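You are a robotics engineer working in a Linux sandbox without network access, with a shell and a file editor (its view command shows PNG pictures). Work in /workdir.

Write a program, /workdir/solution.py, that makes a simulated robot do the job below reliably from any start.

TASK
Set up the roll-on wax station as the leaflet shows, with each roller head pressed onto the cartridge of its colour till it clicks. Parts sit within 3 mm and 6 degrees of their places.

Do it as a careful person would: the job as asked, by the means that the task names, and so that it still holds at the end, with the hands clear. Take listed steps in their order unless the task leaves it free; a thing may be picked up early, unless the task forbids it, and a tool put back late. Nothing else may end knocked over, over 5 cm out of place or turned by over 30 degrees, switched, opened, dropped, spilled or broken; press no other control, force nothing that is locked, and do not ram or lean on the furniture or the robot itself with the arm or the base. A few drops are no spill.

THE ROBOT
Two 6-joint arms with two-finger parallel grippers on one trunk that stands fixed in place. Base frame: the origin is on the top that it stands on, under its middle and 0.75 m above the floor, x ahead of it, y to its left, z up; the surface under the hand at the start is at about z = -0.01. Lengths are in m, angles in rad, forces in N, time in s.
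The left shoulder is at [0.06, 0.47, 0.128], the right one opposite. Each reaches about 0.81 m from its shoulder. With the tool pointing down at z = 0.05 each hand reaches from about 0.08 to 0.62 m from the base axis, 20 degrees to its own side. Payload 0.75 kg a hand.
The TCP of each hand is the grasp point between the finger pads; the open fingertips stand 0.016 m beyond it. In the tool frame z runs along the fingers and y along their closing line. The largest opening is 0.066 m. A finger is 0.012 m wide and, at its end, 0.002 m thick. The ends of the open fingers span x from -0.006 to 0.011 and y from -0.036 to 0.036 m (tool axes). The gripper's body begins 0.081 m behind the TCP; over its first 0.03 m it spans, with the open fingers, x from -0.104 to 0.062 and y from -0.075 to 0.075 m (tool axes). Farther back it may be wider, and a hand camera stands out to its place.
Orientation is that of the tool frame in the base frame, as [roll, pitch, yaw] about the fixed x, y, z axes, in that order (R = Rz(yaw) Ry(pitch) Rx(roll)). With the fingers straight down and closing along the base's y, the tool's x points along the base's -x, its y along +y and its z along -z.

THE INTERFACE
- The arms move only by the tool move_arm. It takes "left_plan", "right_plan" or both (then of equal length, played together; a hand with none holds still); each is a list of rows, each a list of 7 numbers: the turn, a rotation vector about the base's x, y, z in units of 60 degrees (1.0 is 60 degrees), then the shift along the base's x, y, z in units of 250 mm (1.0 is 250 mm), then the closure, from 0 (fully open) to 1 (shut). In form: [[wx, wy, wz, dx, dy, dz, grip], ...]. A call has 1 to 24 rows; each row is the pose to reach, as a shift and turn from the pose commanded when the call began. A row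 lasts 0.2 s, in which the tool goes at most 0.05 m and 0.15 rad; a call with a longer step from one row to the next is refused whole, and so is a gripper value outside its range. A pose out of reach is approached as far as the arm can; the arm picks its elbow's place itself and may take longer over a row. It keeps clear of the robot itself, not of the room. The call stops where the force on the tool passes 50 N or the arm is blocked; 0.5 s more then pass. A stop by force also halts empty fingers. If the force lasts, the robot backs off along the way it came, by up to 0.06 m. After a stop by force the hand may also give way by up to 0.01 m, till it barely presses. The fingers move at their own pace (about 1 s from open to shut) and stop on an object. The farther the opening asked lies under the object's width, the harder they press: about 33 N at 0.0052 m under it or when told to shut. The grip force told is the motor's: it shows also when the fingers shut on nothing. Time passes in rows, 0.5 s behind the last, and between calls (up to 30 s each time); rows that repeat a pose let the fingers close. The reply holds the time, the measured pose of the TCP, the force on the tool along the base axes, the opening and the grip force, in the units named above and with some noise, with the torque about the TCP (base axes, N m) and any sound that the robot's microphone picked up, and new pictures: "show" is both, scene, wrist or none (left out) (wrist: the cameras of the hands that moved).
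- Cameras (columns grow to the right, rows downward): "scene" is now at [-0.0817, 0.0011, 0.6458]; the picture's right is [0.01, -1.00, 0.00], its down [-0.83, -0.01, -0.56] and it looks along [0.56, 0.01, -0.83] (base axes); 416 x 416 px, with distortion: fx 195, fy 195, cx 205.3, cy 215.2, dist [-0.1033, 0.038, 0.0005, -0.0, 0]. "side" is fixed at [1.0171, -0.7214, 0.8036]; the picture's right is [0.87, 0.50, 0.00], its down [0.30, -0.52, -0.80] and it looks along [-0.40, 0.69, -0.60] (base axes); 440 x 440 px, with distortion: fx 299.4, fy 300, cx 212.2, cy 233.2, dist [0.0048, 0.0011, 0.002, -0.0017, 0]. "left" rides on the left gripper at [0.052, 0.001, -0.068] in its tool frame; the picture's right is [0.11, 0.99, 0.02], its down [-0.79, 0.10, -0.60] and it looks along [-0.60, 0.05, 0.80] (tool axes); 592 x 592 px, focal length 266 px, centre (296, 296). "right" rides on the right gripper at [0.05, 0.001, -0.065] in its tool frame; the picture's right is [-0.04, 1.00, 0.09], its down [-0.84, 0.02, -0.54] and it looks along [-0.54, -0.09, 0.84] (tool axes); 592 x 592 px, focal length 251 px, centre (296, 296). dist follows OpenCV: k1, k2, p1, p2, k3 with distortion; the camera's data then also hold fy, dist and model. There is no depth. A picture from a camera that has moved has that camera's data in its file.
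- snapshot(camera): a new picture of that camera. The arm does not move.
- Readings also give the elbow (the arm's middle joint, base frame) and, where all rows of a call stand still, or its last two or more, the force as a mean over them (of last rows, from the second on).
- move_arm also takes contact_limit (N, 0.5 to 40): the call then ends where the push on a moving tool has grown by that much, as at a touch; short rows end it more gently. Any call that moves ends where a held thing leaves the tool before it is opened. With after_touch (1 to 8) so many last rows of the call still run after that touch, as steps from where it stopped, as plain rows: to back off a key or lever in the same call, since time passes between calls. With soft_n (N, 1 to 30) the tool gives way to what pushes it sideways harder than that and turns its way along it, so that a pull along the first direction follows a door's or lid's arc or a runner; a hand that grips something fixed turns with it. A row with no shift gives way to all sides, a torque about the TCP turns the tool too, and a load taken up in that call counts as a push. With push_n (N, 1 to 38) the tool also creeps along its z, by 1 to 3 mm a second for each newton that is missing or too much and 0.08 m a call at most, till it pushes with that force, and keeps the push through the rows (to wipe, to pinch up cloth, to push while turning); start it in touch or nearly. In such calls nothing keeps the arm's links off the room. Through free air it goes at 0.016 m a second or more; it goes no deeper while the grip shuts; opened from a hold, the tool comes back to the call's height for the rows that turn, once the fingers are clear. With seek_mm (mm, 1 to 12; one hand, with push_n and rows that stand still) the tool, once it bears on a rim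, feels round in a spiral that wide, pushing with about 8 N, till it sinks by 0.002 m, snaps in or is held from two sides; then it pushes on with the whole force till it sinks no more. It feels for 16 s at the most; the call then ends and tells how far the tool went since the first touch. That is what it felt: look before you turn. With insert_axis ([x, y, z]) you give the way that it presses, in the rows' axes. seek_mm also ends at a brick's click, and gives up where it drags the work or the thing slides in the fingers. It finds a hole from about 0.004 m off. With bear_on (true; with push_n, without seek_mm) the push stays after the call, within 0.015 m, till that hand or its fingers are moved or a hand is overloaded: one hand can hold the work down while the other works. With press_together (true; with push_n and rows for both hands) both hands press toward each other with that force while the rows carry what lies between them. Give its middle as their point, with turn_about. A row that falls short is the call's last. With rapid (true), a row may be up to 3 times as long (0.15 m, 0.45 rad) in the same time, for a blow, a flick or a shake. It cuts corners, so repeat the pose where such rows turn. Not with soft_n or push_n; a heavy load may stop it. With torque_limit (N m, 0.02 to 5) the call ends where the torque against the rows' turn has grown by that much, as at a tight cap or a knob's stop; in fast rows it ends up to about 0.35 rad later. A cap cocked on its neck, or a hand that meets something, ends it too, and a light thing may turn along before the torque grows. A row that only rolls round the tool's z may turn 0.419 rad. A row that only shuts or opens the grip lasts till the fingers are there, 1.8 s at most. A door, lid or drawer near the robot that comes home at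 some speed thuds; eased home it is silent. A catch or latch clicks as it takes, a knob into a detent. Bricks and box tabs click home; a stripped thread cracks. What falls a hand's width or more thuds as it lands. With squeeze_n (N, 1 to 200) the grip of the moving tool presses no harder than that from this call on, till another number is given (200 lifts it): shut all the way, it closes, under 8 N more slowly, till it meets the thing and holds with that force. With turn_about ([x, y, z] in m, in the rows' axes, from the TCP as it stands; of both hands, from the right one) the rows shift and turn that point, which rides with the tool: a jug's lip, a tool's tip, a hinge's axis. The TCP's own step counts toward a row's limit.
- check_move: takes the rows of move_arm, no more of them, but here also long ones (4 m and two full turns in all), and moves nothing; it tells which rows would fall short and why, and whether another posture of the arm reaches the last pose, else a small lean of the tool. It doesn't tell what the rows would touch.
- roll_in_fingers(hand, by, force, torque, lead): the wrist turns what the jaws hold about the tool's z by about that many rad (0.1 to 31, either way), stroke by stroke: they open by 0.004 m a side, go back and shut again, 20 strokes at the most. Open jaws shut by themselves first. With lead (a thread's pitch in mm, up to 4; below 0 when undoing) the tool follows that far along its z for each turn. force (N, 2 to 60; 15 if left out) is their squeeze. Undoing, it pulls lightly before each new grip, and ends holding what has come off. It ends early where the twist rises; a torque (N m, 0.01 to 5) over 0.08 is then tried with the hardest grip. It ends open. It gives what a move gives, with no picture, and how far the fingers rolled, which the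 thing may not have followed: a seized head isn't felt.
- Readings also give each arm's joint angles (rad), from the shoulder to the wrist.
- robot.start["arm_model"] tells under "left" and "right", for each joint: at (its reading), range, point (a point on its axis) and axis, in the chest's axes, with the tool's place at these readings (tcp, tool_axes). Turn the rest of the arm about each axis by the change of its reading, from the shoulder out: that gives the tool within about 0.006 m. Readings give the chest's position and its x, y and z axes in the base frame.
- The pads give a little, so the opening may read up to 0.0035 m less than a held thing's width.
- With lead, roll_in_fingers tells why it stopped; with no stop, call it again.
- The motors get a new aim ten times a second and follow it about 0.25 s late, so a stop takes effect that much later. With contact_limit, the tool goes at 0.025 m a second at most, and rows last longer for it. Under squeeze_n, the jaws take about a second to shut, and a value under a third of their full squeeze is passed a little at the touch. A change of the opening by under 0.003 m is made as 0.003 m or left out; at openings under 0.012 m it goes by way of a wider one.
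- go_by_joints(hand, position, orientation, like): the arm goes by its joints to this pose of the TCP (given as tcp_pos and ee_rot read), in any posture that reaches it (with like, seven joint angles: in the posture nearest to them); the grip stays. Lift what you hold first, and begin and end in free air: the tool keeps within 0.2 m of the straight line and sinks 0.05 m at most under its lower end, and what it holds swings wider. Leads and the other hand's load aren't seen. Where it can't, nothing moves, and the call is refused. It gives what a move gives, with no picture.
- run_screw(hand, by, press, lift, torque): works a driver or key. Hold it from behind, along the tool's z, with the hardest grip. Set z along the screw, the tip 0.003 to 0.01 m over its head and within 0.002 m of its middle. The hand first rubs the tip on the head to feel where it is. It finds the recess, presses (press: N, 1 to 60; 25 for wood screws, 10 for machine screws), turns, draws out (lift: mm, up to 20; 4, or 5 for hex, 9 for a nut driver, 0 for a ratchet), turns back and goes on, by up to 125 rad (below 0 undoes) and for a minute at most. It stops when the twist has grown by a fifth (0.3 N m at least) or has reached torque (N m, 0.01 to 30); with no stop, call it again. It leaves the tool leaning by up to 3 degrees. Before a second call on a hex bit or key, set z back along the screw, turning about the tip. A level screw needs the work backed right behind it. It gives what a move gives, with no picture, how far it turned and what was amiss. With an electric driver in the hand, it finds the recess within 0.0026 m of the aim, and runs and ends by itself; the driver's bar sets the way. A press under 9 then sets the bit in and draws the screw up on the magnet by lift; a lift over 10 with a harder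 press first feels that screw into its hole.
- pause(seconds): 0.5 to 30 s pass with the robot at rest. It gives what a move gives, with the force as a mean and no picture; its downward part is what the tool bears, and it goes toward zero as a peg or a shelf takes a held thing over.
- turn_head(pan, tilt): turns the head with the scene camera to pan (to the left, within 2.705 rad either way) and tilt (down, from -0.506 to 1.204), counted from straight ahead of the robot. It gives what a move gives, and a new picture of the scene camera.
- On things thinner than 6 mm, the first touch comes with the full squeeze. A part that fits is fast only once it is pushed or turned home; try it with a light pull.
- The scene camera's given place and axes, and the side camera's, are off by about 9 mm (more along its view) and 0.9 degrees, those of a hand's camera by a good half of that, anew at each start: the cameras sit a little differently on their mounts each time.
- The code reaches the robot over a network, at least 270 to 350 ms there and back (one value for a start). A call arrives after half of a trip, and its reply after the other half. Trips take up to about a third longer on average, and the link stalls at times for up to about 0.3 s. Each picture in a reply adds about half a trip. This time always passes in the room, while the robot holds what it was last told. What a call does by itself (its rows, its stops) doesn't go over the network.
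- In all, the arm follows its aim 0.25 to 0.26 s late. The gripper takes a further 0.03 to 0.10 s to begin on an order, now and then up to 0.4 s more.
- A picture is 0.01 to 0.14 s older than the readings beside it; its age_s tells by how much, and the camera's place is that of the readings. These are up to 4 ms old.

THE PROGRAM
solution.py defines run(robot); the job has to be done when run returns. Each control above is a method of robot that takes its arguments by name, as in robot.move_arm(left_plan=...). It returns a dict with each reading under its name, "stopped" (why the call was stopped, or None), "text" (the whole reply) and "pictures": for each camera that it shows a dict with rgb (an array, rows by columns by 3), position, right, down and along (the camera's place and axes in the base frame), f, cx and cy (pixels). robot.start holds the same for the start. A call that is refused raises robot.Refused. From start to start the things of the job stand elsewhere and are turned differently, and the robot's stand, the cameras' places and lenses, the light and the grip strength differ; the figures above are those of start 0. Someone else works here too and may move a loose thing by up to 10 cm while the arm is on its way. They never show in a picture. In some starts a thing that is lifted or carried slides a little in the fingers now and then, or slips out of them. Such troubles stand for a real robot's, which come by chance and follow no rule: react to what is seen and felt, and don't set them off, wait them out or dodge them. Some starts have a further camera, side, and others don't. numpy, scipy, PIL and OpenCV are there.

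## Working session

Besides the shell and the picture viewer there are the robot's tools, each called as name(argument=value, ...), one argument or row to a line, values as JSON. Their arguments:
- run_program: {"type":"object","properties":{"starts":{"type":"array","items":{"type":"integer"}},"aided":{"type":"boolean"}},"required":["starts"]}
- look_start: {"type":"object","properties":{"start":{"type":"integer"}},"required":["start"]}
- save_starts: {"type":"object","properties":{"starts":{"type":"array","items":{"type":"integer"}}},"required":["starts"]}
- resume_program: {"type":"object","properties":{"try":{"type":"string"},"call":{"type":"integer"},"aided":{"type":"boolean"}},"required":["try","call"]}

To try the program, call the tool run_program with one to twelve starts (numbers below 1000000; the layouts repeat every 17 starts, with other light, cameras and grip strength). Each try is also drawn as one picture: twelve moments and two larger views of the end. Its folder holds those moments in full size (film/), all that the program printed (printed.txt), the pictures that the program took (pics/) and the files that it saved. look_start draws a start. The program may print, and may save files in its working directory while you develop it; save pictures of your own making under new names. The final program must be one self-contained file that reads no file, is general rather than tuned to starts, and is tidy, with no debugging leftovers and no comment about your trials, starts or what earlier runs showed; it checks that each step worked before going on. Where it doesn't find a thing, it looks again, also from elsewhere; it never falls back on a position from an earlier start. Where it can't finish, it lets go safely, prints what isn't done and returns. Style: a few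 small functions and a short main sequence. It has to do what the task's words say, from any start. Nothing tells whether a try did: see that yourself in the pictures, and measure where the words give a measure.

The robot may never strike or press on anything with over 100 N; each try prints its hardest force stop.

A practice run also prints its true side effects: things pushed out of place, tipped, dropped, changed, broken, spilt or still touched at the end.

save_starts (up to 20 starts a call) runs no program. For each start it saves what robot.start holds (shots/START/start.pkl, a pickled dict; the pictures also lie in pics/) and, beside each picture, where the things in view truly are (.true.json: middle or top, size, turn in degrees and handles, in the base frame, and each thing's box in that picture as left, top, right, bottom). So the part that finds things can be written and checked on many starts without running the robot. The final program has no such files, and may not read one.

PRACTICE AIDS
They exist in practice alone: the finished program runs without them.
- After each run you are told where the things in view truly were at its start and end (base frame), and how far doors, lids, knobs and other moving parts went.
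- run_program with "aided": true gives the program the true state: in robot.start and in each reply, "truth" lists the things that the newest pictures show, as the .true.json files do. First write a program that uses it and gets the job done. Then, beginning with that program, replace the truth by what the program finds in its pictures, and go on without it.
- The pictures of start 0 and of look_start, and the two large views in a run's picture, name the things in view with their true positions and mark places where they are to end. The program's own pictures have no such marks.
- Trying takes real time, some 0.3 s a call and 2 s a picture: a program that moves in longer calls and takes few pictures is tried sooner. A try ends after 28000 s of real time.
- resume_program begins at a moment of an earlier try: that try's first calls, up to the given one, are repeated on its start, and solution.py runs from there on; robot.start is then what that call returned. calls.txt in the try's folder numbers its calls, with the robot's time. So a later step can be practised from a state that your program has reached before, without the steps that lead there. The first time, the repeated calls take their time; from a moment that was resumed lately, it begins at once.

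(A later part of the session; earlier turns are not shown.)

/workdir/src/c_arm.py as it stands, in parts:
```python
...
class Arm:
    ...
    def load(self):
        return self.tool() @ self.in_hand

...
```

```bash
cd /workdir; cat src/d_*.py src/e_*.py; cat dev/lib.py dev/rep.py dev/mock.py dev/devsol.py dev/ed.py
```

```text
# ---------------------------------------------------------------- pictures and edge fitting

GREY_BLUE_GREEN = np.float32([[0.17, 0.17, 0.17], [-1.5, 0.3, 1.2], [-0.5, 0.5, 0]])
HUES = {"purple": (122, 153, 30), "yellow": (14, 32, 140), "pink": (157, 179, 60), "green": (45, 80, 85)}


def fingers(opening):
    """The two fingers in the tool frame, each as two blocks that narrow toward their outer ridge."""
    sections = {16: (2.5, 7.5, 5, 0, 3), -40: (0, 26, 10, 5, 23), -78: (0, 28, 12, 11, 31)}

    def corner(side, x, outer, z):
        middle, inner_width, outer_width, inner_y, outer_y = sections[z]
        return [middle + x * (outer_width if outer else inner_width),
                side * (opening / 2 / MM + (outer_y if outer else inner_y)), z]

    return [MM * np.array([corner(side, x, y == side, ends[int(z > 0)]) for x, y, z in SIGNS])
            for side in (-1, 1) for ends in ((-40, 16), (-78, -40))]


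class View:
    """A new picture from an arm's hand camera, with a mask of what the fingers leave free."""

    def __init__(self, arm):
        picture = arm.robot.snapshot(camera=arm.side)["pictures"][arm.side]
        self.arm, self.q, self.rgb, self.f = arm, arm.angles(), np.asarray(picture["rgb"], np.uint8), picture["f"]
        self.centre = np.array([picture["cx"], picture["cy"]]) - 0.5
        axes = Rotation.from_matrix(np.transpose([picture[k] for k in ("right", "down", "along")]))
        self.as_read = shift(picture["position"]) @ turn(axes.as_rotvec())
        self.locate()
        arm.mounts.append(difference(np.eye(4), inv(arm.reading()) @ self.as_read))
        self.tool = arm.correction(self.q) @ self.as_read @ inv(moved(np.eye(4), np.median(arm.mounts, 0)))
        on_tool = inv(self.tool) @ self.pose
        small = cv2.resize(self.rgb, None, fx=0.25, fy=0.25)
        grid = np.indices(small.shape[:2])[::-1].reshape(2, -1).T * 4 + 1.5
        mask = hidden(apply(on_tool, self.rays(grid)), on_tool[None, :3, 3],
                      map(faces, fingers(arm.read("grip_width")))).reshape(small.shape[:2]).astype(np.uint8)
        mask = cv2.dilate(mask, np.ones((25, 25))) & (small.max(2) < 70) | cv2.erode(mask, np.ones((13, 13)))
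        self.free = np.pad(cv2.dilate(mask, np.ones((3, 3)))[1:-1, 1:-1] == 0, 1)

    def locate(self):
        self.pose = self.arm.correction(self.q) @ self.as_read @ moved(np.eye(4), self.arm.errors[6:12])
        self.eye = self.pose[:3, 3]
        return self.pose

    def rays(self, pixels):
        return np.c_[(pixels - self.centre) / self.f, np.ones(len(pixels))]

    def pixels(self, points):
        c = (points - self.eye) @ self.pose[:3, :3]
        return (c[..., :2] / np.maximum(c[..., 2:], 1e-4) * self.f + self.centre).astype(np.float32)

    def shows(self, points):
        cell = np.clip(self.pixels(points) / 4, 0, len(self.free) - 1).astype(int)
        return self.free[cell[..., 1], cell[..., 0]]

    def tinted(self, colour):
        """The saturation of the pixels that have one of the kit's colours, 0 elsewhere."""
        low, high, saturation = HUES[colour]
        hsv = cv2.cvtColor(self.rgb, cv2.COLOR_RGB2HSV)
        return cv2.inRange(hsv, (low, saturation, 35), (high, 255, 255)) & hsv[..., 1]

    def edges(self, colour):
        """For pixels at a sharp edge (with a colour: one that borders on it), the normal of the plane
        through the camera and that edge, shortened the farther the pixel is from the edge."""
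        image, (height, width) = self.rgb @ GREY_BLUE_GREEN.T, self.rgb.shape[:2]
        image[..., 1:] = cv2.GaussianBlur(image[..., 1:], (0, 0), 1)
        sharp = 8 * (cv2.GaussianBlur(image, (0, 0), 1) - 0.6 * cv2.GaussianBlur(image, (0, 0), 2))
        dx, dy = (cv2.Sobel(sharp, cv2.CV_32F, *order) for order in ((1, 0), (0, 1)))
        grain = np.median(np.hypot(dx, dy)[::4, ::4].max(2)[self.free])
        lines = cv2.Canny(dx.astype(np.int16), dy.astype(np.int16), 1.7 * grain, 2.7 * grain, L2gradient=True)
        if colour:
            lines[cv2.dilate(self.tinted(colour), np.ones((7, 7))) == 0] = 0
        near = np.maximum(1 - (np.minimum(cv2.distanceTransform(~lines, cv2.DIST_L2, 3), 9) / 3.6) ** 2, 0)
        angle = np.arctan2(*(cv2.GaussianBlur(t.sum(2), (0, 0), 1.5) for t in (2 * dx * dy, dx * dx - dy * dy))) / 2
        rays = self.rays(np.indices((height, width))[::-1].reshape(2, -1).T).reshape(height, width, 3)
        normals = unit(np.cross(rays, np.dstack([-np.sin(angle), np.cos(angle), 0 * angle]))) @ self.pose[:3, :3].T
        return np.float32(normals * near[..., None])

    def sample(self, points, image=None):
        """The picture's values at a two-dimensional array of points."""
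        return cv2.remap(self.rgb if image is None else image, self.pixels(points), None,
                         cv2.INTER_LINEAR, borderMode=cv2.BORDER_REPLICATE)


def outline(shape, T, views, solids):
    """The edge points that the views would show of a shape at pose T: view, place, normal, direction."""
    eyes = np.array([view.eye for view in views])
    ray = unit(shape.points - apply(inv(T), eyes)[:, None])
    a, b = -dot(ray, shape.face_a), -dot(ray, shape.face_b)
    across, outward = np.cross(shape.along, ray), unit(shape.face_a + shape.face_b)
    seen = (np.maximum(a, b) > 0.08) & (norm(across, axis=-1) > 0.2) & ((a * b < 0) | (shape.radius[:, 0] < 1.3 * MM))
    across = unit(across) * np.where(dot(across, outward) < 0, -1, 1)[..., None]
    points = apply(T, shape.points + shape.radius * np.where((a * b < 0)[..., None], across, outward))
    seen &= np.array([view.shows(p) for view, p in zip(views, points)])
    seen[seen] = ~hidden(points[seen], eyes[np.nonzero(seen)[0]], [s @ inv(T) for s in shape.solids] + list(solids))
    view, point = np.nonzero(seen)
    return view, points[seen], across[seen] @ T[:3, :3].T, shape.along[point] @ T[:3, :3].T


def measure(shape, T, views, solids, reach):
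    """Seek an edge within reach of each outline point: view, place, normal, offset, pixel size, clearness."""
    which, points, across, along = outline(shape, T, views, solids)
    pixel = norm(points - np.array([view.eye for view in views])[which], axis=1) / 280
    step, t = np.maximum(reach / 8, pixel / 2), np.arange(-9, 10)
    grid = (points[:, None, None] + (across * step[:, None])[:, None, None] * t[:, None]
            + (along * pixel[:, None])[:, None, None] * np.arange(-2, 3)[:, None, None])
    strips = np.zeros(grid.shape, np.float32)
    for i in np.unique(which):
        strips[which == i] = views[i].sample(grid[which == i].reshape(-1, 95, 3)).reshape(-1, 5, 19, 3)
    slopes = strips[:, :, 2:] - strips[:, :, :-2]
    g, rows = norm(slopes.mean(1), axis=-1), np.arange(len(points))
    peaks = (g[:, 1:-1] >= g[:, 2:]) & (g[:, 1:-1] >= g[:, :-2])
    j = (peaks * g[:, 1:-1] ** 0.6 * np.exp(-t[2:-2] ** 2 / 32)).argmax(1) + 1
    before, peak, after = g[rows, j - 1], g[rows, j], g[rows, j + 1]
    offset = (j - 8 + np.clip((after - before) / (2 * (2 * peak - before - after) + 1e-6), -0.5, 0.5)) * step
    peak = np.maximum(peak - norm(slopes[rows, :, j].std(1), axis=-1), 0)
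    return which, points, across, offset, pixel, peak ** 2 / (peak ** 2 + 36)


def fit(shape, start, views, solids=(), reaches=(6, 4, 3, 2, 1, 1), doubt=(10, 10, 10, 15, 15, 15), about=None):
    """Pull a shape onto the edges in the views. doubt tells in mm and degrees how far it may have
    shifted and turned along the axes of the pose `about`. Returns the new pose and, view by view,
    how many outline points found their edge and how many there are."""
    about = start if about is None else about
    T, x, prior = start, np.zeros(6), (np.repeat([MM, DEG], 3) * doubt) ** -2
    for reach in np.array(reaches) * MM:
        which, points, across, offset, pixel, clear = measure(shape, T, views, solids, reach)
        across = across @ about[:3, :3]
        J = np.c_[across, np.cross(apply(inv(about), points) - x[:3], across)]
        weight = 0.3 * clear / (np.maximum(pixel / 2 + 0.1 * MM, reach / 3) ** 2 + offset ** 2)
        x += np.linalg.solve(J.T @ (J * weight[:, None]) + np.diag(prior), J.T @ (weight * offset) - prior * x)
        T = about @ moved(np.eye(4), x) @ inv(about) @ start
    found = np.bincount(which, clear * np.exp(-(offset / (pixel + 0.3 * MM)) ** 2 / 2), len(views))
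    return T, found, np.bincount(which, minlength=len(views))


# ---------------------------------------------------------------- survey and calibration

# Tool poses of the left hand (the right one mirrors them): x, y, z in cm, lean about x and y, roll.
PARK = (30, 50, 28, 0, 0, 0)
SURVEY = [(21, 50, 21, -30, -20, -45), (23, 52, 20, -5, 15, -70), (39, 40, 21, -20, 30, -40),
          (50, 48, 21, -35, -5, -95), (49, 52, 21, -10, -30, -100), (40, 34, 26, 15, -10, -130),
          (40, 18, 26, -10, -35, -165), (39, 17, 20, -35, -10, -140), (21, 9, 24, -25, -25, -120),
          (30, 26, 20, 20, -30, -55), (23, 8, 23, -20, 30, -30), (21, 9, 20, 20, -25, 45),
          (20, 28, 20, 30, 5, 0), (24, 29, 25, -35, 10, 5)]
LIKELY_ERRORS = np.r_[np.array([1.5, 0.5, 0.5, 3, 2, 2]) * DEG, [5 * MM] * 3, [0.3 * DEG] * 3,
                      [2 * MM] * 3, [0.23 * DEG] * 3]


def station(arm, numbers):
    x, y, z, about_x, about_y, roll = np.multiply(numbers, 1 if arm.side == "left" else [1, -1, 1, -1, 1, -1])
    lean = turn([about_x * DEG, about_y * DEG, 0])
    return arm.joints(shift([x / 100, y / 100, z / 100]) @ lean @ turn(Z * roll * DEG) @ turn(Y * np.pi))


def match_features(views):
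    """Features seen in two views, as rows: the two view numbers, the two rays, the feature's size."""
    sift, features, rows = cv2.SIFT_create(1200, contrastThreshold=0.015, enable_precise_upscale=True), [], []
    for view in views:
        keys, codes = sift.detectAndCompute(cv2.cvtColor(view.rgb, cv2.COLOR_RGB2GRAY), None)
        features.append((view.rays(np.array([k.pt for k in keys])), np.sqrt(codes / codes.sum(1, keepdims=True)),
                         np.array([k.size for k in keys])))
    for i, j in itertools.combinations(range(len(views)), 2):
        (rays, codes, size), (other_rays, other_codes, other_size) = features[i], features[j]
        unlike = 1 - codes @ other_codes.T
        partner, (best, second) = unlike.argmin(1), np.partition(unlike, 1)[:, :2].T
        pairs = np.c_[np.tile([i, j], (len(rays), 1)), rays, other_rays[partner], np.hypot(size, other_size[partner])]
        pairs = pairs[(best < 0.6 * second) & (unlike.min(0)[partner] == best)
                      & (norm(rays - other_rays[partner], axis=1) > 0.012)]
        if len(pairs) >= 15:
            _, agree = cv2.findEssentialMat(pairs[:, 2:4], pairs[:, 5:7], np.eye(3), cv2.USAC_FAST, 0.999, 0.0046)
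            if agree is not None and agree.sum() >= 12:
                rows.append(pairs[agree.ravel() > 0])
    if len(rows) < len(views):
        raise Trouble("the pictures have too little in common to calibrate the arms")
    return np.vstack(rows)


def sight_lines(views, matches):
    """For both views of each match: the camera's pose and the direction of its ray."""
    poses = np.array([view.locate() for view in views])[matches[:, :2].T.astype(int)]
    return poses, dot(poses[..., :3, :3], np.array([matches[:, None, 2:5], matches[:, None, 5:8]]))


def calibrate(arms, views, matches):
    """Find the errors of both arms with which the two rays of every match meet."""
    def misses(x):
        for arm, errors in zip(arms, x.reshape(2, -1)):
            arm.errors = errors * LIKELY_ERRORS
        poses, rays = sight_lines(views, matches)
        normals = np.cross(poses[1, :, :3, 3] - poses[0, :, :3, 3], rays[::-1])
        slope = norm(np.cross(normals, poses[..., :3, 2]), axis=(0, 2))
        return 260 * dot(rays[0], normals[0]) / slope / (0.2 + 0.02 * matches[:, 8])

    x, steps = np.zeros(36), np.eye(36)
    for tolerance in (60, 30, 15, 8, 4, 2, 1.5, 1.5, 1.5, 1.5):
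        miss = misses(x)
        J = np.array([(misses(x + 0.001 * step) - miss) / 0.001 for step in steps])
        weighted = J * 0.5 / (tolerance ** 2 + miss ** 2)
        x -= np.linalg.solve(weighted @ J.T + steps, weighted @ miss + x)
    if np.median(abs(misses(x))) > 3:
        raise Trouble("the calibration of the arms does not fit the pictures")


def survey(arms):
    """Photograph the table from many sides, one hand after the other."""
    views = []
    for arm in arms:
        arm.jump(station(arm, PARK))
    for arm in arms:
        for numbers in SURVEY:
            arm.swing(station(arm, numbers))
            views.append(View(arm))
        arm.swing(station(arm, PARK))
    return views
import glob as _g, sys, pickle, time, copy
sys.path.insert(0,'/workdir/dev')
for _f in sorted(_g.glob('/workdir/src/*.py')): exec(compile(open(_f).read(),_f,'exec'))
np.set_printoptions(precision=2,suppress=True,linewidth=200)
U=np.array([MM]*3+[DEG]*3)
Arm.__getstate__=lambda s:{k:({a:b for a,b in v.items() if a!='pictures'} if k=='reply' else v) for k,v in s.__dict__.items() if k!='robot'}
def dump(o,f): pickle.dump(o,open(f,'wb'))
def load(f): return pickle.load(open(f,'rb'))
import os
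MOCK=[];LIMIT=[5,2000];PICS=[];CLOCK=[None]
def LOG(*a,pic=None):
    t=max(x.reply['time'] for x in CLOCK[0]) if CLOCK[0] else 0
    if str(a[0]).startswith('TROUBLE'): LIMIT[0]-=1
    if LIMIT[0]<0 or t>LIMIT[1]: LIMIT[:]=99,1e9;raise RuntimeError(f'dev limit {a}')
    if pic and not MOCK: PICS.append(0);a+=(f'#{len(PICS)-1}',);os.makedirs('ov',exist_ok=True);cv2.imwrite(f'ov/{len(PICS)-1}.jpg',overlay(*pic))
    with np.printoptions(precision=2,suppress=True,linewidth=300,formatter={'float_kind':lambda x:f'{x:.2f}'.rstrip('0').rstrip('.') if abs(x)<1 else f'{x:.1f}'}):
        print(f'{t:.0f}',*a,file=open('log.txt','a'))
def cached(robot):
    s=int(os.getcwd().split('start')[1].split('_')[0]);sc=load(sorted(_g.glob(f'/workdir/runs/*_start{s}/scene.pkl'))[0]);CLOCK[0]=sc.arms;fix(sc)
    for a in sc.arms: e=a.errors;a.__init__(robot,a.side);a.errors=e;a.jump(station(a,PARK))
    return s,sc
def overlay(view,part,pose,k=2):
    im=cv2.resize(view.rgb[...,::-1],None,fx=k,fy=k,interpolation=cv2.INTER_CUBIC)
    for a in (view.pixels(outline(part.shape,pose,[view],[])[1])+.5)*k-.5: cv2.circle(im,tuple((a*16).astype(int)),20,(0,0,255),-1,cv2.LINE_AA,4)
    return im
def FOOT(arm,T): f=shift(-arm.held.shape.middle);return difference(np.eye(4),inv(T@f)@arm.load()@f)/U
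def HEARD(arm):
    x=[l for l in arm.reply['text'].split('\n') if l and not l.startswith(('time','left_','right_','chest','head pan')) and 'joints allow' not in l]
    if x: LOG('HEARD',*x)
def STIFF(arm):
    if arm.held.kind!='head' or MOCK: return ()
    q=arm.angles();F=chain(q);tau=torques(F,F[5,:3,3],arm.read('wrist_force'))+F[range(6),:3,AXES]@arm.read('moment')
    d=solve_joints(inv(shift(SHOULDERS[arm.side]))@arm.aim)-q-lag(q,np.zeros(6));return ('|',-tau[1:5],(d*STIFFNESS)[1:5])
def KEEP(n,scene,views):
    if not MOCK: scene.volume=None;dump((scene,views),f'{n}_{max(a.reply["time"] for a in scene.arms):.0f}.pkl')
def fix(sc):
    sc.stale=False
    for p in sc.parts: p.last_seen=None
MOUNTS=[]
import sys,glob,re
for d in sorted(glob.glob(f'/workdir/runs/{sys.argv[1]}*/log.txt')):
    o=[];taps=0;L=open(d).read().split('\n')
    for k,l in enumerate(L):
        w=l.split()
        if len(w)<2: continue
        if w[1]=='found': o.append(l.split('found')[1].replace(', ',' '))
        elif w[1]=='=====': n=re.split(' (left|right) ',l.split('===== ')[1]);o.append(f"| {n[0].split()[-1][:4]}{n[1][0].upper()}"+('*' if 'relay' in l else ''));taps=0;f=''
        elif w[1]=='TAP': taps+=1
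        elif w[1]=='push': f=w[2]
        elif w[1]=='IN': o.append(f't{taps}f{f}z{l.split("[")[1].split()[2]}')
        elif w[1] in('TROUBLE','STOP','SEARCH','REVIEW') or w[1]=='HEARD' and 'snap' not in l: o.append('\n    '+l[:150]+'\n   ')
        elif w[1]=='CRASH': o.append('\n'+'\n'.join(x[:140] for x in L[k:] if x.strip() and '^^' not in x and ('dev limit' not in L[-3] or x==L[-3])))
    print(d.split('/')[-2],' '.join(o).replace('\n    \n','\n'))
import lib;from lib import *
MOCK.append(1)
class R:
    Refused=ValueError
    def __init__(s,arms): s.arms={a.side:a for a in arms};s.start={**arms[0].reply,'time':0};s.r=dict(s.start);s.cmd={};s.q={a.side:a.angles() for a in arms}
    def to(s,side,T):
        q=solve_joints(inv(shift(SHOULDERS[side]))@T);assert not np.isnan(q).any()
        c=q-lag(q,np.zeros(6));w=lag(q,np.ones(6))-lag(q,np.zeros(6));s.q[side]=q=np.clip(s.q[side],c-w,c+w);s.cmd[side]=T;A=shift(SHOULDERS[side])@chain(q)[5]
        sg=np.take([-1 if side=='left' else 1,1],[0,1,1,0,1,0])
        s.r.update({side+'_tcp_pos':A[:3,3],side+'_ee_rot':Rotation.from_matrix(A[:3,:3]).as_euler('xyz'),side+'_joint angles':np.insert(q*sg,2,0),'stopped':None,'text':'left_click'})
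    def go_by_joints(s,hand,position,orientation): s.to(hand,shift(position)@turn(Rotation.from_euler('xyz',orientation).as_rotvec()));return dict(s.r)
    def move_arm(s,**k):
        side='left' if 'left_plan' in k else 'right';T=s.cmd[side];P=np.array(k[side+'_plan']);assert len(P)<=24 and 0<=P[0,6]<=1
        for r in P: N=moved(T,np.r_[r[3:6]*.25,r[:3]*60*DEG]);assert all(apart(s.cmd[side],N)<[.05,.15]);s.to(side,N)
        s.r['time']+=0.9+0.2*len(P);s.r[side+'_grip_width']=W[0] if r[6]==1 else (1-r[6])*.066;return dict(s.r)
W=[0];g=lib.grasp
def grasp(scene,part,arm,grip,*a): W[0]=grip.width;g(scene,part,arm,grip,*a)
lib.grasp=grasp
def vinit(s,arm):
    s.arm=arm;s.f=260;s.centre=np.array([295.5]*2);s.pose=arm.tool()@frame(CAMERA,np.array([-.57,0,.82]),Y);s.eye=s.pose[:3,3];s.tool=arm.tool();s.free=np.pad(np.ones((146,146),bool),1)
View.__init__=vinit
def mfit(shape,start,views,solids=(),*a,**k): return start,np.ones(len(views))*50,np.ones(len(views))*50
lib.fit=mfit
if __name__=='__main__':
  for s in sys.argv[1:]:
    os.makedirs(f'/tmp/m{s}',exist_ok=True);os.chdir(f'/tmp/m{s}');open('log.txt','w');t=time.time()
    sc=load(sorted(lib._g.glob(f'/workdir/runs/*_start{s}/scene.pkl'))[0]);fix(sc);r=R(sc.arms);CLOCK[0]=sc.arms
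    for a in sc.arms: e=a.errors;a.__init__(r,a.side);a.errors=e;a.jump(station(a,PARK))
    try: assemble(sc,dict(zip(BAYS,HEAD_OF)));[park(sc,a) for a in sc.arms];res='ok'
    except Trouble as e: res=e
    L=[l.strip() for l in open('log.txt') if '=====' in l]
    print(s,res,f'cpu {time.time()-t:.0f} sim {r.r["time"]:.0f} moves {len(L)}',*['\n   '+l.split('===== ')[1] for l in L if 'relay' in l or float(l.split('cost ')[1].split()[0])>6.5][:8],flush=True)
import sys,traceback; sys.path.insert(0,'/workdir/dev')
import lib
def run(robot):
    try: lib.run(robot)
    except Exception: lib.LIMIT[:]=99,1e9;lib.LOG('CRASH',traceback.format_exc(-3));print('dev abort')
def sub(f,*pairs):
    p=[x for x in __import__('glob').glob(f'/workdir/src/{f}*.py')][0];s=open(p).read()
    for a,b in zip(pairs[::2],pairs[1::2]):
        if isinstance(a,tuple):
            i=s.index(a[0]);j=s.index(a[1],i+1) if a[1] else len(s);s=s[:i]+b+s[j:]
        else:
            assert s.count(a)==1,(s.count(a),a);s=s.replace(a,b)
    open(p,'w').write(s)
```

```bash
cd /workdir; ls runs | tail -20; ls runs/013_start9 | head -30; awk '$1>690 && $1<900' runs/013_start9/log.txt | cut -c1-220 | head -80
```

```text
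007_start6
007_start7
007_start8
008_start4
008_start7
009_start1
009_start2
009_start3
009_start4
010_start1
010_start2
010_start7
011_start2
011_start7
012_start4
012_start7
013_start10
013_start11
013_start12
013_start9
calls.txt
film
film.png
log.txt
near_1032.pkl
near_700.pkl
near_824.pkl
near_927.pkl
ov
pics
printed.txt
scene.pkl
solution.py
survey.pkl
700 SEARCH NEAR yellow head [0.19 0.04 0.04] (array([0.19, 0.04, 0.01]), array([0, 0.94, -0.34]), np.float64(0.7216976640622333))
700 ===== yellow head left relay [0.43 0.24] cost 23.4 width 0.048 tilt [7.6 12.0]
727   fit yellow head [-0.03 0.31 -0.09 -0.01 0.01 -0.02] 0.58 0.58 [72] #57
727   fit yellow head [-0.01 0.14 -0.15 -0.02 -0.01 0.1] 0.72 0.72 [91 72] #58
732 at grip [0.51 -0.08 -0.8 0.37 -0.08 -0.14]
734 gripped 0.0472 0.0481 32.8 [1.3 -1.6 -0.7 -0.09 -0.03 0.11]
736   fit yellow head [-5.2 0.01 0.92 -0.04 -17.6 0.07] 0.62 0.68 [79] #59
740   fit yellow head [3.0 -0.12 -3.4 0.02 -0.73 -0.03] 0.63 0.66 [65] #60
744   fit yellow head [0.07 -0.04 -0.11 -0.02 -0 0.02] 0.73 0.73 [64] #61
747 put down [-0.35 -1.1 3.9 0.22 -0.41 -0.72] [-3.9 1.5 14.6]
752 ===== yellow head left relay [0.44 0.3 ] cost 14.6 width 0.048 tilt [30.0 60.1]
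762 REVIEW lost yellow head [0.26] [86] #62
824 SEARCH NEAR yellow head [0.43 0.24 0.04] (array([0.44, 0.25, 0.02]), array([-0, 0.95, -0.3]), np.float64(0.739973422062046))
824 ===== yellow head left relay [0.43 0.24] cost 23.2 width 0.048 tilt [11.5 6.0]
842   fit yellow head [-0.45 -0.13 -0.2 -0 0 -0.01] 0.73 0.73 [76] #63
842   fit yellow head [0.05 -0.08 0.05 -0 -0 0.07] 0.75 0.75 [96 76] #64
846 at grip [-0.23 0.32 2.1 0.07 0.11 -0.26]
847 gripped 0.0472 0.0481 32.8 [-1.1 -0.37 1.0 -0.13 0.24 -0.04]
850   fit yellow head [-0.2 -0.14 0.07 0.02 0.75 0.01] 0.70 0.70 [74] #65
852   fit yellow head [0.06 -0.01 0.06 0.01 -0.13 -0.01] 0.72 0.72 [76] #66
856   fit yellow head [0.1 -0.01 -0.04 -0.02 -0.17 0.02] 0.71 0.71 [75] #67
858 put down [2.3 0.53 0.41 -0.01 -0.09 0.18] [-0.8 0.4 7.7]
864 ===== yellow head left relay [0.44 0.3 ] cost 14.6 width 0.048 tilt [30.0 60.1]
876   fit yellow head [-0.37 -1.5 0.03 0 -0 0.06] 0.24 0.28 [59] #68
876 TROUBLE yellow head it is no longer where it was seen
```

```bash
cd /workdir; awk '$1>520 && $1<700' runs/013_start9/log.txt | cut -c1-200 | head -60; echo ...; awk '$1>900' runs/013_start9/log.txt | cut -c1-200 | head -40
```

```text
531   fit green cartridge [-0.02 -0.46 -0.02 -0.01 0 0.06] 0.83 0.83 [48] #44
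531   fit green cartridge [0.03 0.06 0.2 0.02 0.03 0.12] 0.89 0.89 [51 48] #45
538 at grip [0.46 -0.3 0.56 -0.11 -0.15 0.11]
540 gripped 0.0212 0.0222 32.9 [-0.54 -0.49 -1.3 -0.17 0.1 0.01]
542   fit green cartridge [-0.14 0.02 0.15 -0.08 -0.04 -0.02] 0.85 0.85 [40] #46
547   fit green cartridge [-0.09 0.05 0.18 -0.04 0.09 -0.04] 0.86 0.86 [42] #47
547   fit dock [0.18 0.29 0.04 -0.01 0 -0.05] 0.86 0.86 [24] #48
556 TAP cartridge 0 [0 0] [0.9 -0.38 -4.2 -0.24 -0.36 -0.24] [3.0 3.8 2.8]
562 push 3 [-0.02 -0.72 0.32 -0.07 -0.08 -0.3] [-0.8 -0.9 4.1]
575   fit dock [-0.25 -0 -0.12 0.01 0.01 -0.01] 0.90 0.90 [58 45] #49
575   fit green cartridge [-0.06 0.8 0.17 0.07 -0.01 -0.01] 0.89 0.89 [32 14] #50
575 IN PLACE green cartridge [-0.06 0.86 0.17 0.07 -0.01 -0.01]
575 ===== yellow head right relay [0.19 0.04] cost 23.7 width 0.048 tilt [13.1 6.1]
593   fit yellow head [0.09 -0.26 -0.18 0 0.02 0.24] 0.82 0.82 [77] #51
593   fit yellow head [0.09 -0.06 -0.18 -0 0.02 -0.05] 0.78 0.78 [61 77] #52
599 at grip [-0.2 0.38 0.29 -0.06 0.05 -0.14]
601 gripped 0.0472 0.0481 33.1 [-0.22 -1.0 0.49 -0.11 0.05 0.11]
603   fit yellow head [0.31 -0.2 -0.36 0.06 0.52 -0.02] 0.79 0.79 [76] #53
611   fit yellow head [0.09 -0.02 -0.13 -0.05 0.28 0.03] 0.73 0.73 [75] #54
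615   fit yellow head [-0.02 0 0.04 -0.07 0.07 0.06] 0.70 0.70 [76] #55
617 put down [-0.5 1.1 0.24 0.25 -0.06 -0.21] [0.1 0.9 4.1]
623 ===== yellow head left relay [0.44 0.3 ] cost 14.6 width 0.048 tilt [30.0 60.1]
643 REVIEW lost yellow head [0.18] [78] #56
...
927 SEARCH NEAR yellow head [0.43 0.24 0.04] (array([0.43, 0.24, 0.02]), array([-0.01, 0.95, -0.3]), np.float64(0.7481551152261942))
927 ===== yellow head left relay [0.43 0.24] cost 23.2 width 0.048 tilt [11.6 6.0]
952   fit yellow head [-0.43 -0.3 -0.12 -0.01 0.01 -0.04] 0.73 0.73 [76] #69
952   fit yellow head [-0.08 0.06 -0.1 -0 0 0.03] 0.76 0.76 [80 76] #70
956 at grip [0.09 -0.82 0.54 0.14 0.14 -0.23]
958 gripped 0.0472 0.0481 33.2 [-0.94 -1.2 -0.6 -0.08 0.14 -0.11]
960   fit yellow head [0.01 -0.06 0.07 0.08 1.0 -0.06] 0.75 0.75 [72] #71
962   fit yellow head [0.07 -0.05 0.11 0 -0.19 -0.02] 0.69 0.69 [75] #72
966   fit yellow head [0.07 0.06 0.07 -0.06 -0.33 0.04] 0.70 0.70 [74] #73
969 put down [1.8 0.36 0.17 0.03 -0.36 0.25] [-1.0 1.3 8.9]
974 ===== yellow head left relay [0.44 0.3 ] cost 14.6 width 0.048 tilt [30.0 60.1]
988   fit yellow head [-0.45 -2.0 0.03 0 0 0.02] 0.17 0.26 [59] #74
988 TROUBLE yellow head it is no longer where it was seen
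1032 SEARCH NEAR yellow head [0.43 0.24 0.04] (array([0.43, 0.24, 0.02]), array([-0.01, 0.94, -0.33]), np.float64(0.7289416851129135))
1032 ===== yellow head left relay [0.43 0.24] cost 23.2 width 0.048 tilt [13.4 6.0]
1058   fit yellow head [-0.45 0.21 -0.15 -0.01 0.01 0.26] 0.75 0.75 [76] #75
1058   fit yellow head [-0.01 0.12 -0.26 -0.02 0.02 0.13] 0.76 0.76 [57 76] #76
1061 at grip [0.3 -0.01 0.24 -0.03 -0.06 0.11]
1063 gripped 0.0472 0.0481 33.5 [-0.43 -1.8 -0.04 -0.13 0.01 -0.06]
1065   fit yellow head [0.31 0 0.28 0.21 0.42 -0.18] 0.78 0.78 [75] #77
1068   fit yellow head [0.07 -0.01 0.01 -0 0.2 -0.02] 0.70 0.70 [75] #78
1072   fit yellow head [0.01 0.05 0.04 -0 0.15 -0.03] 0.70 0.70 [74] #79
1074 put down [1.6 -0.45 0.21 0.03 -0.42 0.17] [-0.7 0.5 9.0]
1080 ===== yellow head left relay [0.44 0.3 ] cost 14.6 width 0.048 tilt [30.0 60.1]
1092   fit yellow head [-0.14 -2.0 -0.01 -0 0 -1.3] 0.16 0.19 [59] #80
1092 TROUBLE yellow head it is no longer where it was seen
```

```bash
cd /workdir; python3 dev/rep.py 013
```

```text
013_start10  [87 81 83 78 84 75 84 82 81 89 71 65 60] | cartL t1f3z0.14 | warmR t1f3z0.23 | warmL t1f3z0.59 | warmL t2f3z0.49 | cartR 
    726 TROUBLE yellow cartridge it does not go home
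    748 TROUBLE recover something is in the way where it was to be put down
    756 TROUBLE recover something is in the way where it was to be put down
    765 TROUBLE recover something is in the way where it was to be put down
    773 TROUBLE recover something is in the way where it was to be put down
   
013_start11  [90 79 79 64 84 75 85 83 78 78 65 59 55] | cartL t1f3z0.05 | warmR t1f3z0.44 | warmL t1f3z0.37 | warmL* | warmL* | warmL t1f3z0.58 | cartR t1f6z-0.13 | cartR* | cartR* | cartR t1f6z1.5 | cartR t1f6z-0.15 | headR t10f22z0.02 | headR* 
    939 HEARD right hand out of reach, approached as far as the arm can: row 1 (row 1: the arm would meet the robot's body; short by 0.013 m and 0.017 rad
    939 STOP out of reach [0.4 1.2 2.0] 0.066
    940 TROUBLE pink head the right arm stopped: out of reach
    | headR* 
    953 HEARD right hand out of reach, approached as far as the arm can: row 1 (row 1: the arm would meet the robot's body; short by 0.011 m and 0.017 rad
    953 STOP out of reach [-0.1 0.5 1.2] 0.066
    954 TROUBLE pink head the right arm stopped: out of reach
    | headR* 
    967 HEARD right hand out of reach, approached as far as the arm can: row 1 (row 1: the arm would meet the robot's body; short by 0.011 m and 0.017 rad
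    967 STOP out of reach [0.7 1.6 2.1] 0.066
    968 TROUBLE pink head the right arm stopped: out of reach
    | headR* 
    982 HEARD right hand out of reach, approached as far as the arm can: row 1 (row 1: the arm would meet the robot's body; short by 0.012 m and 0.017 rad
    982 STOP out of reach [0 1.8 1.9] 0.066
    983 TROUBLE pink head the right arm stopped: out of reach
    | headR* 
    998 HEARD right hand out of reach, approached as far as the arm can: row 1 (row 1: the arm would meet the robot's body; short by 0.012 m and 0.0 rad)
    998 STOP out of reach [1.1 -0.2 1.3] 0.066
    999 TROUBLE pink head the right arm stopped: out of reach
    | headR* 
    1012 HEARD right hand out of reach, approached as far as the arm can: row 1 (row 1: the arm would meet the robot's body; short by 0.011 m and 0.0 rad)
    1012 STOP out of reach [-0.3 0.3 1.8] 0.066
RuntimeError: dev limit ('TROUBLE', 'pink head', Trouble('the right arm stopped: out of reach'))
013_start12  [80 77 81 68 87 77 91 78 89 86 65 65 69] | cartL t1f3z0.25 | warmL t1f3z0.15 | warmL t1f3z0.51 | warmL t1f3z0.33 | cartR t1f9z0.39 | cartR t1f6z0.48 | cartR t1f6z-0.27 | headR 
    712 TROUBLE yellow head the way is out of the right arm's reach
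    | headR 
    899 TROUBLE yellow head the way is out of the right arm's reach
    901 TROUBLE recover there is no clear way for the right arm
    903 TROUBLE recover there is no clear way for the right arm
    904 TROUBLE recover there is no clear way for the right arm
RuntimeError: dev limit ('TROUBLE recover', Trouble('there is no clear way for the right arm'))
013_start9  [87 73 86 78 89 76 85 83 80 78 75 60 59] | cartL t2f3z-0.01 | warmL t1f3z0.37 | warmL t1f3z0.63 | warmL t1f3z0.47 | cartR t1f6z-0.31 | cartR t1f3z-0.47 | cartR t1f3z0.17 | headR* | headL* 
    643 REVIEW lost yellow head [0.18] [78] #56
    700 SEARCH NEAR yellow head [0.19 0.04 0.04] (array([0.19, 0.04, 0.01]), array([0, 0.94, -0.34]), np.float64(0.7216976640622333))
    | headL* | headL* 
    762 REVIEW lost yellow head [0.26] [86] #62
    824 SEARCH NEAR yellow head [0.43 0.24 0.04] (array([0.44, 0.25, 0.02]), array([-0, 0.95, -0.3]), np.float64(0.739973422062046))
    | headL* | headL* 
    876 TROUBLE yellow head it is no longer where it was seen
    927 SEARCH NEAR yellow head [0.43 0.24 0.04] (array([0.43, 0.24, 0.02]), array([-0.01, 0.95, -0.3]), np.float64(0.7481551152261942))
    | headL* | headL* 
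    988 TROUBLE yellow head it is no longer where it was seen
    1032 SEARCH NEAR yellow head [0.43 0.24 0.04] (array([0.43, 0.24, 0.02]), array([-0.01, 0.94, -0.33]), np.float64(0.7289416851129135))
    | headL* | headL* 
    1092 TROUBLE yellow head it is no longer where it was seen
   
```

```bash
cd /workdir; awk '$1>555 && $1<900' runs/013_start12/log.txt | cut -c1-130 | grep -v "fit dock" | head -64
```

```text
561 TAP cartridge 0 [0 0] [0.89 0.44 -4.5 -0.24 0.02 0.36] [3.3 3.1 2.7]
568 push 3 [1.6 -0.18 2.0 -0.21 -0.29 0.24] [0.7 0.1 4.0]
570 push 6 [0.77 0.56 0.23 -0.12 -0.1 0.36] [0.4 0.4 6.0]
583   fit green cartridge [-0.61 0.48 -0.27 -0.03 0.04 -0.46] 0.72 0.72 [23 16] #48
583 IN PLACE green cartridge [-0.65 0.45 -0.27 -0.03 0.04 -0.46]
583 ===== yellow head right direct cost 2.8 width 0.024 tilt [17.6 17.9]
593   fit yellow head [-0.24 -0.21 -0.02 0.01 0 -0.19] 0.86 0.86 [112] #49
593   fit yellow head [-0.02 -0.04 -0.03 -0 0.01 -0.03] 0.86 0.86 [ 97 112] #50
597 at grip [-0.21 -0.56 -0.39 0.04 0.14 -0.35]
599 gripped 0.0231 0.0239 22.2 [0.08 -1.1 -0.39 -0.06 0.02 -0.2]
601   fit yellow head [-0.23 0.06 -0.08 -0.02 0.09 0.03] 0.74 0.74 [89] #51
615   fit yellow head [0.03 -0.05 0.16 -0.07 -0.19 0.06] 0.78 0.78 [85] #52
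621 TAP head 0 [0 0] [-0.47 -0.18 0.29 0.37 0.37 -0.05] [4.0 6.1 3.2]
623   fit yellow head [0.05 -0.03 0.02 -0.03 0 0.07] 0.77 0.77 [84] #54
631 TAP head 1 [-0 0] [-0.34 0.17 0.17 0.2 0.4 0.1] [2.8 5.7 3.9]
632   fit yellow head [0 0.01 -0.05 -0.02 0.03 0.06] 0.77 0.77 [90] #56
638 TAP head 2 [0 -0] [-0.48 0.03 0.09 0.41 0.56 0.02] [3.8 6.2 4.2]
640   fit yellow head [0.11 0.02 -0.08 0.03 0.06 0.07] 0.79 0.79 [89] #58
645 TAP head 3 [0.21 0.28] [-0.35 1.2 0.19 -0.08 0.46 0.05] [4.0 5.1 4.5]
647   fit yellow head [-0.03 -0.01 -0.03 -0.03 -0.08 -0.01] 0.77 0.77 [87] #60
655 TAP head 4 [-0.49 -0.09] [0.32 -0.57 1.3 0.22 0.68 0.17] [3.4 4.6 4.2]
657   fit yellow head [0.18 0.03 -0.05 0.05 -0.37 0.07] 0.76 0.76 [89] #62
663 TAP head 5 [0.51 -0.33] [-0.24 -0.24 0.08 0.18 0.4 0.26] [3.7 5.2 4.3]
664   fit yellow head [-0.03 -0.02 -0.01 -0.02 -0.21 -0.01] 0.76 0.76 [89] #64
670 TAP head 6 [-0.18 0.68] [-0.27 0.34 0.12 0.17 0.44 0.3] [3.7 5.5 4.1]
671   fit yellow head [-0.02 0.03 -0.12 0.02 -0.13 0.06] 0.78 0.78 [94] #66
677 TAP head 7 [-0.36 -0.69] [-0.57 -0.74 0.26 0.08 0.56 0.02] [2.8 4.2 2.2]
679   fit yellow head [-0.04 -0.02 0.02 -0.06 -0.16 -0.04] 0.70 0.70 [91] #68
683 TAP head 8 [0.81 0.29] [0.46 0.17 1.5 0.51 0.78 0.07] [3.4 5.9 4.7]
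684   fit yellow head [-0.36 -0 0.47 -0.04 -3.0 0.05] 0.71 0.71 [87] #70
691 TAP head 9 [-0.86 0.35] [-1.7 -0.01 -0.38 0.25 0.56 0.03] [4.3 7.5 5.5]
692   fit yellow head [0.11 0.04 -0.14 0 0.01 -0.01] 0.80 0.80 [88] #72
700 TAP head 10 [0.42 -0.9] [-0.48 -0.71 -0.58 0.25 0.54 -0.04] [4.2 7.6 5.0]
702   fit yellow head [0.03 -0.06 -0.07 0.06 -0.4 0.02] 0.74 0.74 [82] #74
710 TAP head 11 [0.31 1.0] [-0.2 -0.39 -0.2 0.23 0.36 0.13] [4.6 6.0 4.4]
712   fit yellow head [0.18 0.11 -0.35 0.02 -4.5 -0.04] 0.72 0.73 [82] #76
712 TROUBLE yellow head the way is out of the right arm's reach
720   fit yellow head [-0.24 0.01 0.18 -0.09 0.3 -0.03] 0.79 0.79 [92] #78
724   fit yellow head [-0.04 -0.03 0.1 0.01 0.17 -0.05] 0.80 0.80 [88] #79
727 put down [-0.26 0.01 0.12 -0.14 0.07 0.13] [-6.5 -2.8 20.6]
733 ===== yellow head right direct cost 3.1 width 0.024 tilt [17.6 17.9]
739   fit yellow head [0.48 -0.13 0.28 -0 0.04 0.18] 0.82 0.82 [112] #80
739   fit yellow head [-0.25 0.09 0.35 -0.01 0.05 0.03] 0.85 0.85 [109 112] #81
745 at grip [0.34 -0.16 -0.27 -0.19 0.05 0.19]
747 gripped 0.0231 0.0239 21.9 [0.66 0.22 -0.37 -0.28 -0.19 0.44]
750   fit yellow head [0.1 0.05 -0.02 -0.03 0.47 0.15] 0.75 0.75 [92] #82
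757   fit yellow head [0.23 -0.04 -0.01 -0.04 -0.02 0.17] 0.74 0.74 [87] #83
764 TAP head 0 [0 0] [-0.56 0.6 0.26 0.22 0.43 0.23] [3.6 6.2 4.1]
765   fit yellow head [0.38 -0.01 -0.08 0.01 -0.36 0.15] 0.73 0.73 [93] #85
774 TAP head 1 [-0 0] [-0.3 0.45 0.23 0.38 0.41 -0.08] [3.8 7.1 4.4]
775   fit yellow head [0.12 -0.04 -0.11 0.02 -0.32 0.1] 0.74 0.74 [88] #87
782 TAP head 2 [0 -0] [-0.52 0.81 0.05 0.22 0.45 -0.16] [3.7 6.2 3.0]
784   fit yellow head [-0.04 0 0.06 0.01 -0.03 0.02] 0.76 0.76 [90] #89
792 TAP head 3 [0.21 0.28] [-0.69 -0.17 -0.03 -0.01 0.52 0.3] [3.4 7.3 4.6]
794   fit yellow head [-0.02 0.03 -0.01 -0.02 -0.14 0.04] 0.77 0.77 [90] #91
802 TAP head 4 [-0.49 -0.09] [-0.41 0.89 0.11 0.32 0.45 -0.17] [4.8 6.3 4.6]
804   fit yellow head [-0.04 -0.03 0.02 -0.04 -0.09 0.02] 0.75 0.75 [89] #93
812 TAP head 5 [0.51 -0.33] [-0.29 -0.01 -0.09 0.16 0.48 -0.03] [3.9 7.3 3.1]
814   fit yellow head [-0.01 -0.01 -0.06 -0.08 -0.1 0.02] 0.76 0.76 [90] #95
819 TAP head 6 [-0.18 0.68] [-0.18 1.7 0.28 0.36 0.61 -0.08] [4.1 7.1 5.7]
820   fit yellow head [-0.01 0.02 -0.09 -0.06 -0.13 0.05] 0.74 0.74 [88] #97
829 TAP head 7 [-0.36 -0.69] [0.04 -0.45 0.01 0.24 0.22 -0.06] [3.8 5.7 3.5]
830   fit yellow head [0.13 0.01 -0.03 -0 -0.76 0] 0.70 0.70 [83] #99
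834 TAP head 8 [0.81 0.29] [0.14 -0.51 0.08 0.24 0.69 0.3] [3.5 6.9 4.6]
```

```bash
cd /workdir; awk '$1>380' runs/013_start10/log.txt | cut -c1-130 | grep -v "fit dock" | tail -42; ls shots | head -30; python3 -c "
import json,glob
f=glob.glob('shots/0/pics/*scene.true.json')[0];d=json.load(open(f));print(json.dumps(d)[:900])"
```

```text
629 TAP cartridge 21 [1.5 0.2] [0.4 -0.02 -1.7 -0.25 -0.2 -0.05] [2.4 5.1 2.1]
630   fit yellow cartridge [1.5 0.09 2.3 -0.07 -0.88 -0.16] 0.79 0.79 [34] #77
638 TAP cartridge 22 [-1.3 0.89] [-0.44 1.4 -4.1 0.04 -0.14 -0.06] [4.0 8.0 1.5]
644 push 3 [16.5 -3.8 48.6 -2.3 -5.2 0.09] [-4.1 -6.0 22.8]
646 push 6 [16.6 -3.8 48.3 -2.3 -5.2 0.08] [0.1 -1.1 28.0]
647 push 9 [16.2 -3.8 47.4 -2.3 -5.1 0.04] [0.6 -0.8 28.7]
649 push 12 [13.9 -2.5 38.5 -1.6 -4.2 -0.09] [0 -0.7 27.1]
654   fit yellow cartridge [-0.1 -0.14 -0.31 0.03 0.04 -0.02] 0.65 0.65 [39] #79
661 TAP cartridge 23 [0.35 -1.6] [-0.66 -2.3 -7.2 0.2 0.31 -0.09] [6.2 7.7 -1.0]
668 push 3 [11.9 0.03 37.0 -1.3 -3.7 0.1] [-4.9 -6.5 19.6]
670 push 6 [12.1 0.14 36.9 -1.3 -3.7 0.1] [-1.8 -2.6 24.6]
671 push 9 [11.8 0.13 35.4 -1.2 -3.7 0.1] [-1.5 0.4 23.8]
673 push 12 [11.5 0.42 29.8 -1.1 -3.3 0.33] [-1.0 -0.1 22.9]
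678   fit yellow cartridge [0.17 -0.04 -0.13 -0.09 0.1 0.08] 0.55 0.55 [40] #81
685 TAP cartridge 24 [0.81 1.4] [1.5 1.6 -7.8 0.4 0.12 -0.13] [5.2 7.6 -1.0]
692 push 3 [25.9 -2.0 46.7 -2.4 -6.0 0.19] [2.4 7.5 23.3]
694 push 6 [26.5 -1.9 46.4 -2.5 -6.1 0.14] [3.1 7.9 25.2]
695 push 9 [26.3 -1.8 46.1 -2.5 -6.1 0.15] [4.2 11.8 29.6]
697 push 12 [25.3 -0.33 39.5 -2.2 -5.5 0.31] [2.9 8.3 24.0]
702   fit yellow cartridge [0.1 0 -0.3 0.06 0.26 -0.02] 0.45 0.45 [53] #83
710 TAP cartridge 25 [-1.6 -0.51] [1.3 0.22 -4.1 -0.18 -0.27 0.04] [4.8 9.6 -0.6]
716 push 3 [19.5 -1.2 38.1 -1.9 -4.8 -0.06] [-1.0 4.7 19.4]
718 push 6 [19.5 -0.79 38.0 -1.8 -4.8 0.23] [0.9 6.3 21.5]
719 push 9 [19.5 -0.58 37.8 -1.8 -4.8 0.23] [1.6 6.5 23.0]
721 push 12 [18.3 -0.36 32.4 -1.6 -4.2 0.28] [1.8 7.4 21.7]
726 TROUBLE yellow cartridge it does not go home
740   fit yellow cartridge [0.41 -0.01 3.0 -0.05 13.5 0.25] 0.43 0.44 [50] #85
745   fit yellow cartridge [-1.4 0.01 -3.8 0.14 -2.1 0.15] 0.44 0.44 [35] #86
748 put down [-2.2 9.3 27.6 2.6 -1.9 1] [0.2 8.1 29.0]
748 TROUBLE recover something is in the way where it was to be put down
750   fit yellow cartridge [-0.16 -0.07 -0.14 0.07 -0.18 -0.01] 0.45 0.45 [35] #87
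754   fit yellow cartridge [-0.15 -0.02 -0.16 0.08 -0.16 0.04] 0.48 0.48 [34] #88
756 put down [-0.42 -1.4 17.1 0.44 -0.65 -0.24] [-3.0 -2.4 25.2]
756 TROUBLE recover something is in the way where it was to be put down
759   fit yellow cartridge [-0.08 -0.05 -0.06 0.02 -0.15 0.09] 0.38 0.38 [32] #89
762   fit yellow cartridge [-0.02 -0.03 0.02 0.13 -0.19 0.11] 0.44 0.44 [31] #90
765 put down [-0.42 -0.67 15.4 0.16 -0.66 -0.06] [-1.0 0.6 24.3]
765 TROUBLE recover something is in the way where it was to be put down
767   fit yellow cartridge [0.04 -0.06 -0.02 0.04 0.06 0] 0.37 0.37 [34] #91
771   fit yellow cartridge [0.02 -0.01 -0.06 0.09 -0.01 0.06] 0.43 0.43 [32] #92
773 put down [-1.0 -0.35 14.5 0.21 -0.54 -0.14] [-1.6 1.4 25.3]
773 TROUBLE recover something is in the way where it was to be put down
0
1
10
11
12
13
14
15
16
17
18
19
2
3
4
5
6
7
8
9
{"time_s": 0.0, "things": [{"name": "wax strip carton", "centre": [0.298, 0.307, 0.045], "size": [0.072, 0.017, 0.095], "yaw": 95.0, "tilt": 0, "foot_top_z": [-0.002, 0.093], "box": [108, 211, 136, 228]}, {"name": "roll-on warmer", "centre": [0.398, 0.446, 0.038], "size": [0.062, 0.036, 0.095], "yaw": 159.0, "tilt": 0, "foot_top_z": [-0.01, 0.085], "box": [82, 186, 109, 214]}, {"name": "honey wax cartridge", "centre": [0.521, -0.344, 0.05], "size": [0.049, 0.023, 0.104], "yaw": 42.0, "tilt": 0, "foot_top_z": [-0.002, 0.102], "box": [277, 165, 297, 189]}, {"name": "roller cover", "centre": [0.347, 0.213, 0.024], "size": [0.056, 0.03, 0.053], "yaw": 130.0, "tilt": 0, "foot_top_z": [-0.002, 0.051], "box": [142, 204, 160, 221]}, {"name": "roll-on warmer", "centre": [0.493, 0.251, 0.045], "size": [0.062, 0.036, 0.095], "yaw": -163.0, "tilt": 0, "foot_top_z": [-0.002, 0.093], "box": [139, 168,
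```

```bash
cd /workdir; cat > dev/mont.py <<'E'
import sys,cv2,numpy as np
# mont.py out run ids [size] [crop x0,y0,x1,y1]
out,run,ids=sys.argv[1:4];S=int(sys.argv[4]) if len(sys.argv)>4 else 500
c=[int(v) for v in sys.argv[5].split(',')] if len(sys.argv)>5 else None
ims=[]
for i in ids.split(','):
    im=cv2.imread(f'/workdir/runs/{run}/ov/{i}.jpg')
    if c: im=im[c[1]:c[3],c[0]:c[2]]
    im=cv2.resize(im,(S,S*im.shape[0]//im.shape[1]),interpolation=cv2.INTER_AREA);cv2.putText(im,i,(4,18),0,.6,(0,0,255),2);ims.append(im)
n=min(len(ims),3 if len(ims)!=4 else 2)
while len(ims)%n: ims.append(0*ims[0])
cv2.imwrite(out,np.vstack([np.hstack(ims[i:i+n]) for i in range(0,len(ims),n)]))
E
grep -n "=====\|TAP cart" runs/013_start10/log.txt | cut -c1-120 | sed -n 5,12p; grep "#3[0-9]" runs/013_start10/log.txt | cut -c1-120; python3 dev/mont.py /tmp/m.png 013_start10 35,77,79,81,83,85 440
```

```text
42:340 ===== warmer left direct cost 0.5 width 0.038 tilt [0.21 0.15]
58:410 ===== yellow cartridge right direct cost 2.6 width 0.024 tilt [23.9 23.9]
66:449 TAP cartridge 0 [0 0] [-0.41 0.75 -0.64 -0.17 -0.14 0.07] [2.8 6.0 5.1]
69:458 TAP cartridge 1 [-0 0] [-0.55 0.05 -0.6 -0.24 -0.24 -0.21] [3.3 5.5 3.8]
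72:465 TAP cartridge 2 [0 -0] [0.22 0.26 -1.1 -0.31 -0.27 -0.14] [4.0 5.5 2.6]
75:474 TAP cartridge 3 [0.21 0.28] [-0.21 0.52 -1.4 0.03 -0.06 -0.25] [4.9 5.5 2.2]
78:483 TAP cartridge 4 [-0.49 -0.09] [-0.81 0.4 -0.92 -0.07 -0.45 0.16] [2.3 5.5 0.7]
81:492 TAP cartridge 5 [0.51 -0.33] [0.07 -0.03 -1.3 -0.01 -0.2 -0.21] [3.6 5.8 3.3]
426   fit yellow cartridge [0.38 -0.26 0.06 0.03 0.11 -0.4] 0.86 0.86 [54] #30
426   fit yellow cartridge [-0.2 -0.55 0.05 0.02 0.09 -0] 0.91 0.91 [51 55] #31
435   fit yellow cartridge [-1.2 -0.48 -1.7 -0.29 -0.04 0.01] 0.79 0.80 [50] #32
441   fit yellow cartridge [0.08 0.2 0.27 -0.03 0.42 0.08] 0.78 0.78 [41] #33
441   fit dock [-0.02 -0.28 -0.02 -0.01 0 0.02] 0.83 0.83 [14] #34
451   fit yellow cartridge [0.01 0.01 0.36 0.07 0.13 -0.02] 0.81 0.81 [36] #35
451   fit dock [-0.09 -0.15 0.02 0 0 0.17] 0.84 0.84 [15] #36
460   fit yellow cartridge [-0.11 -0.05 0.27 0.03 -0.15 0.02] 0.81 0.81 [35] #37
460   fit dock [-0 -0.15 0.02 0 0 -0.03] 0.84 0.84 [15] #38
466   fit yellow cartridge [-0.09 -0.05 0.14 0.04 0.01 0.07] 0.82 0.82 [35] #39
```

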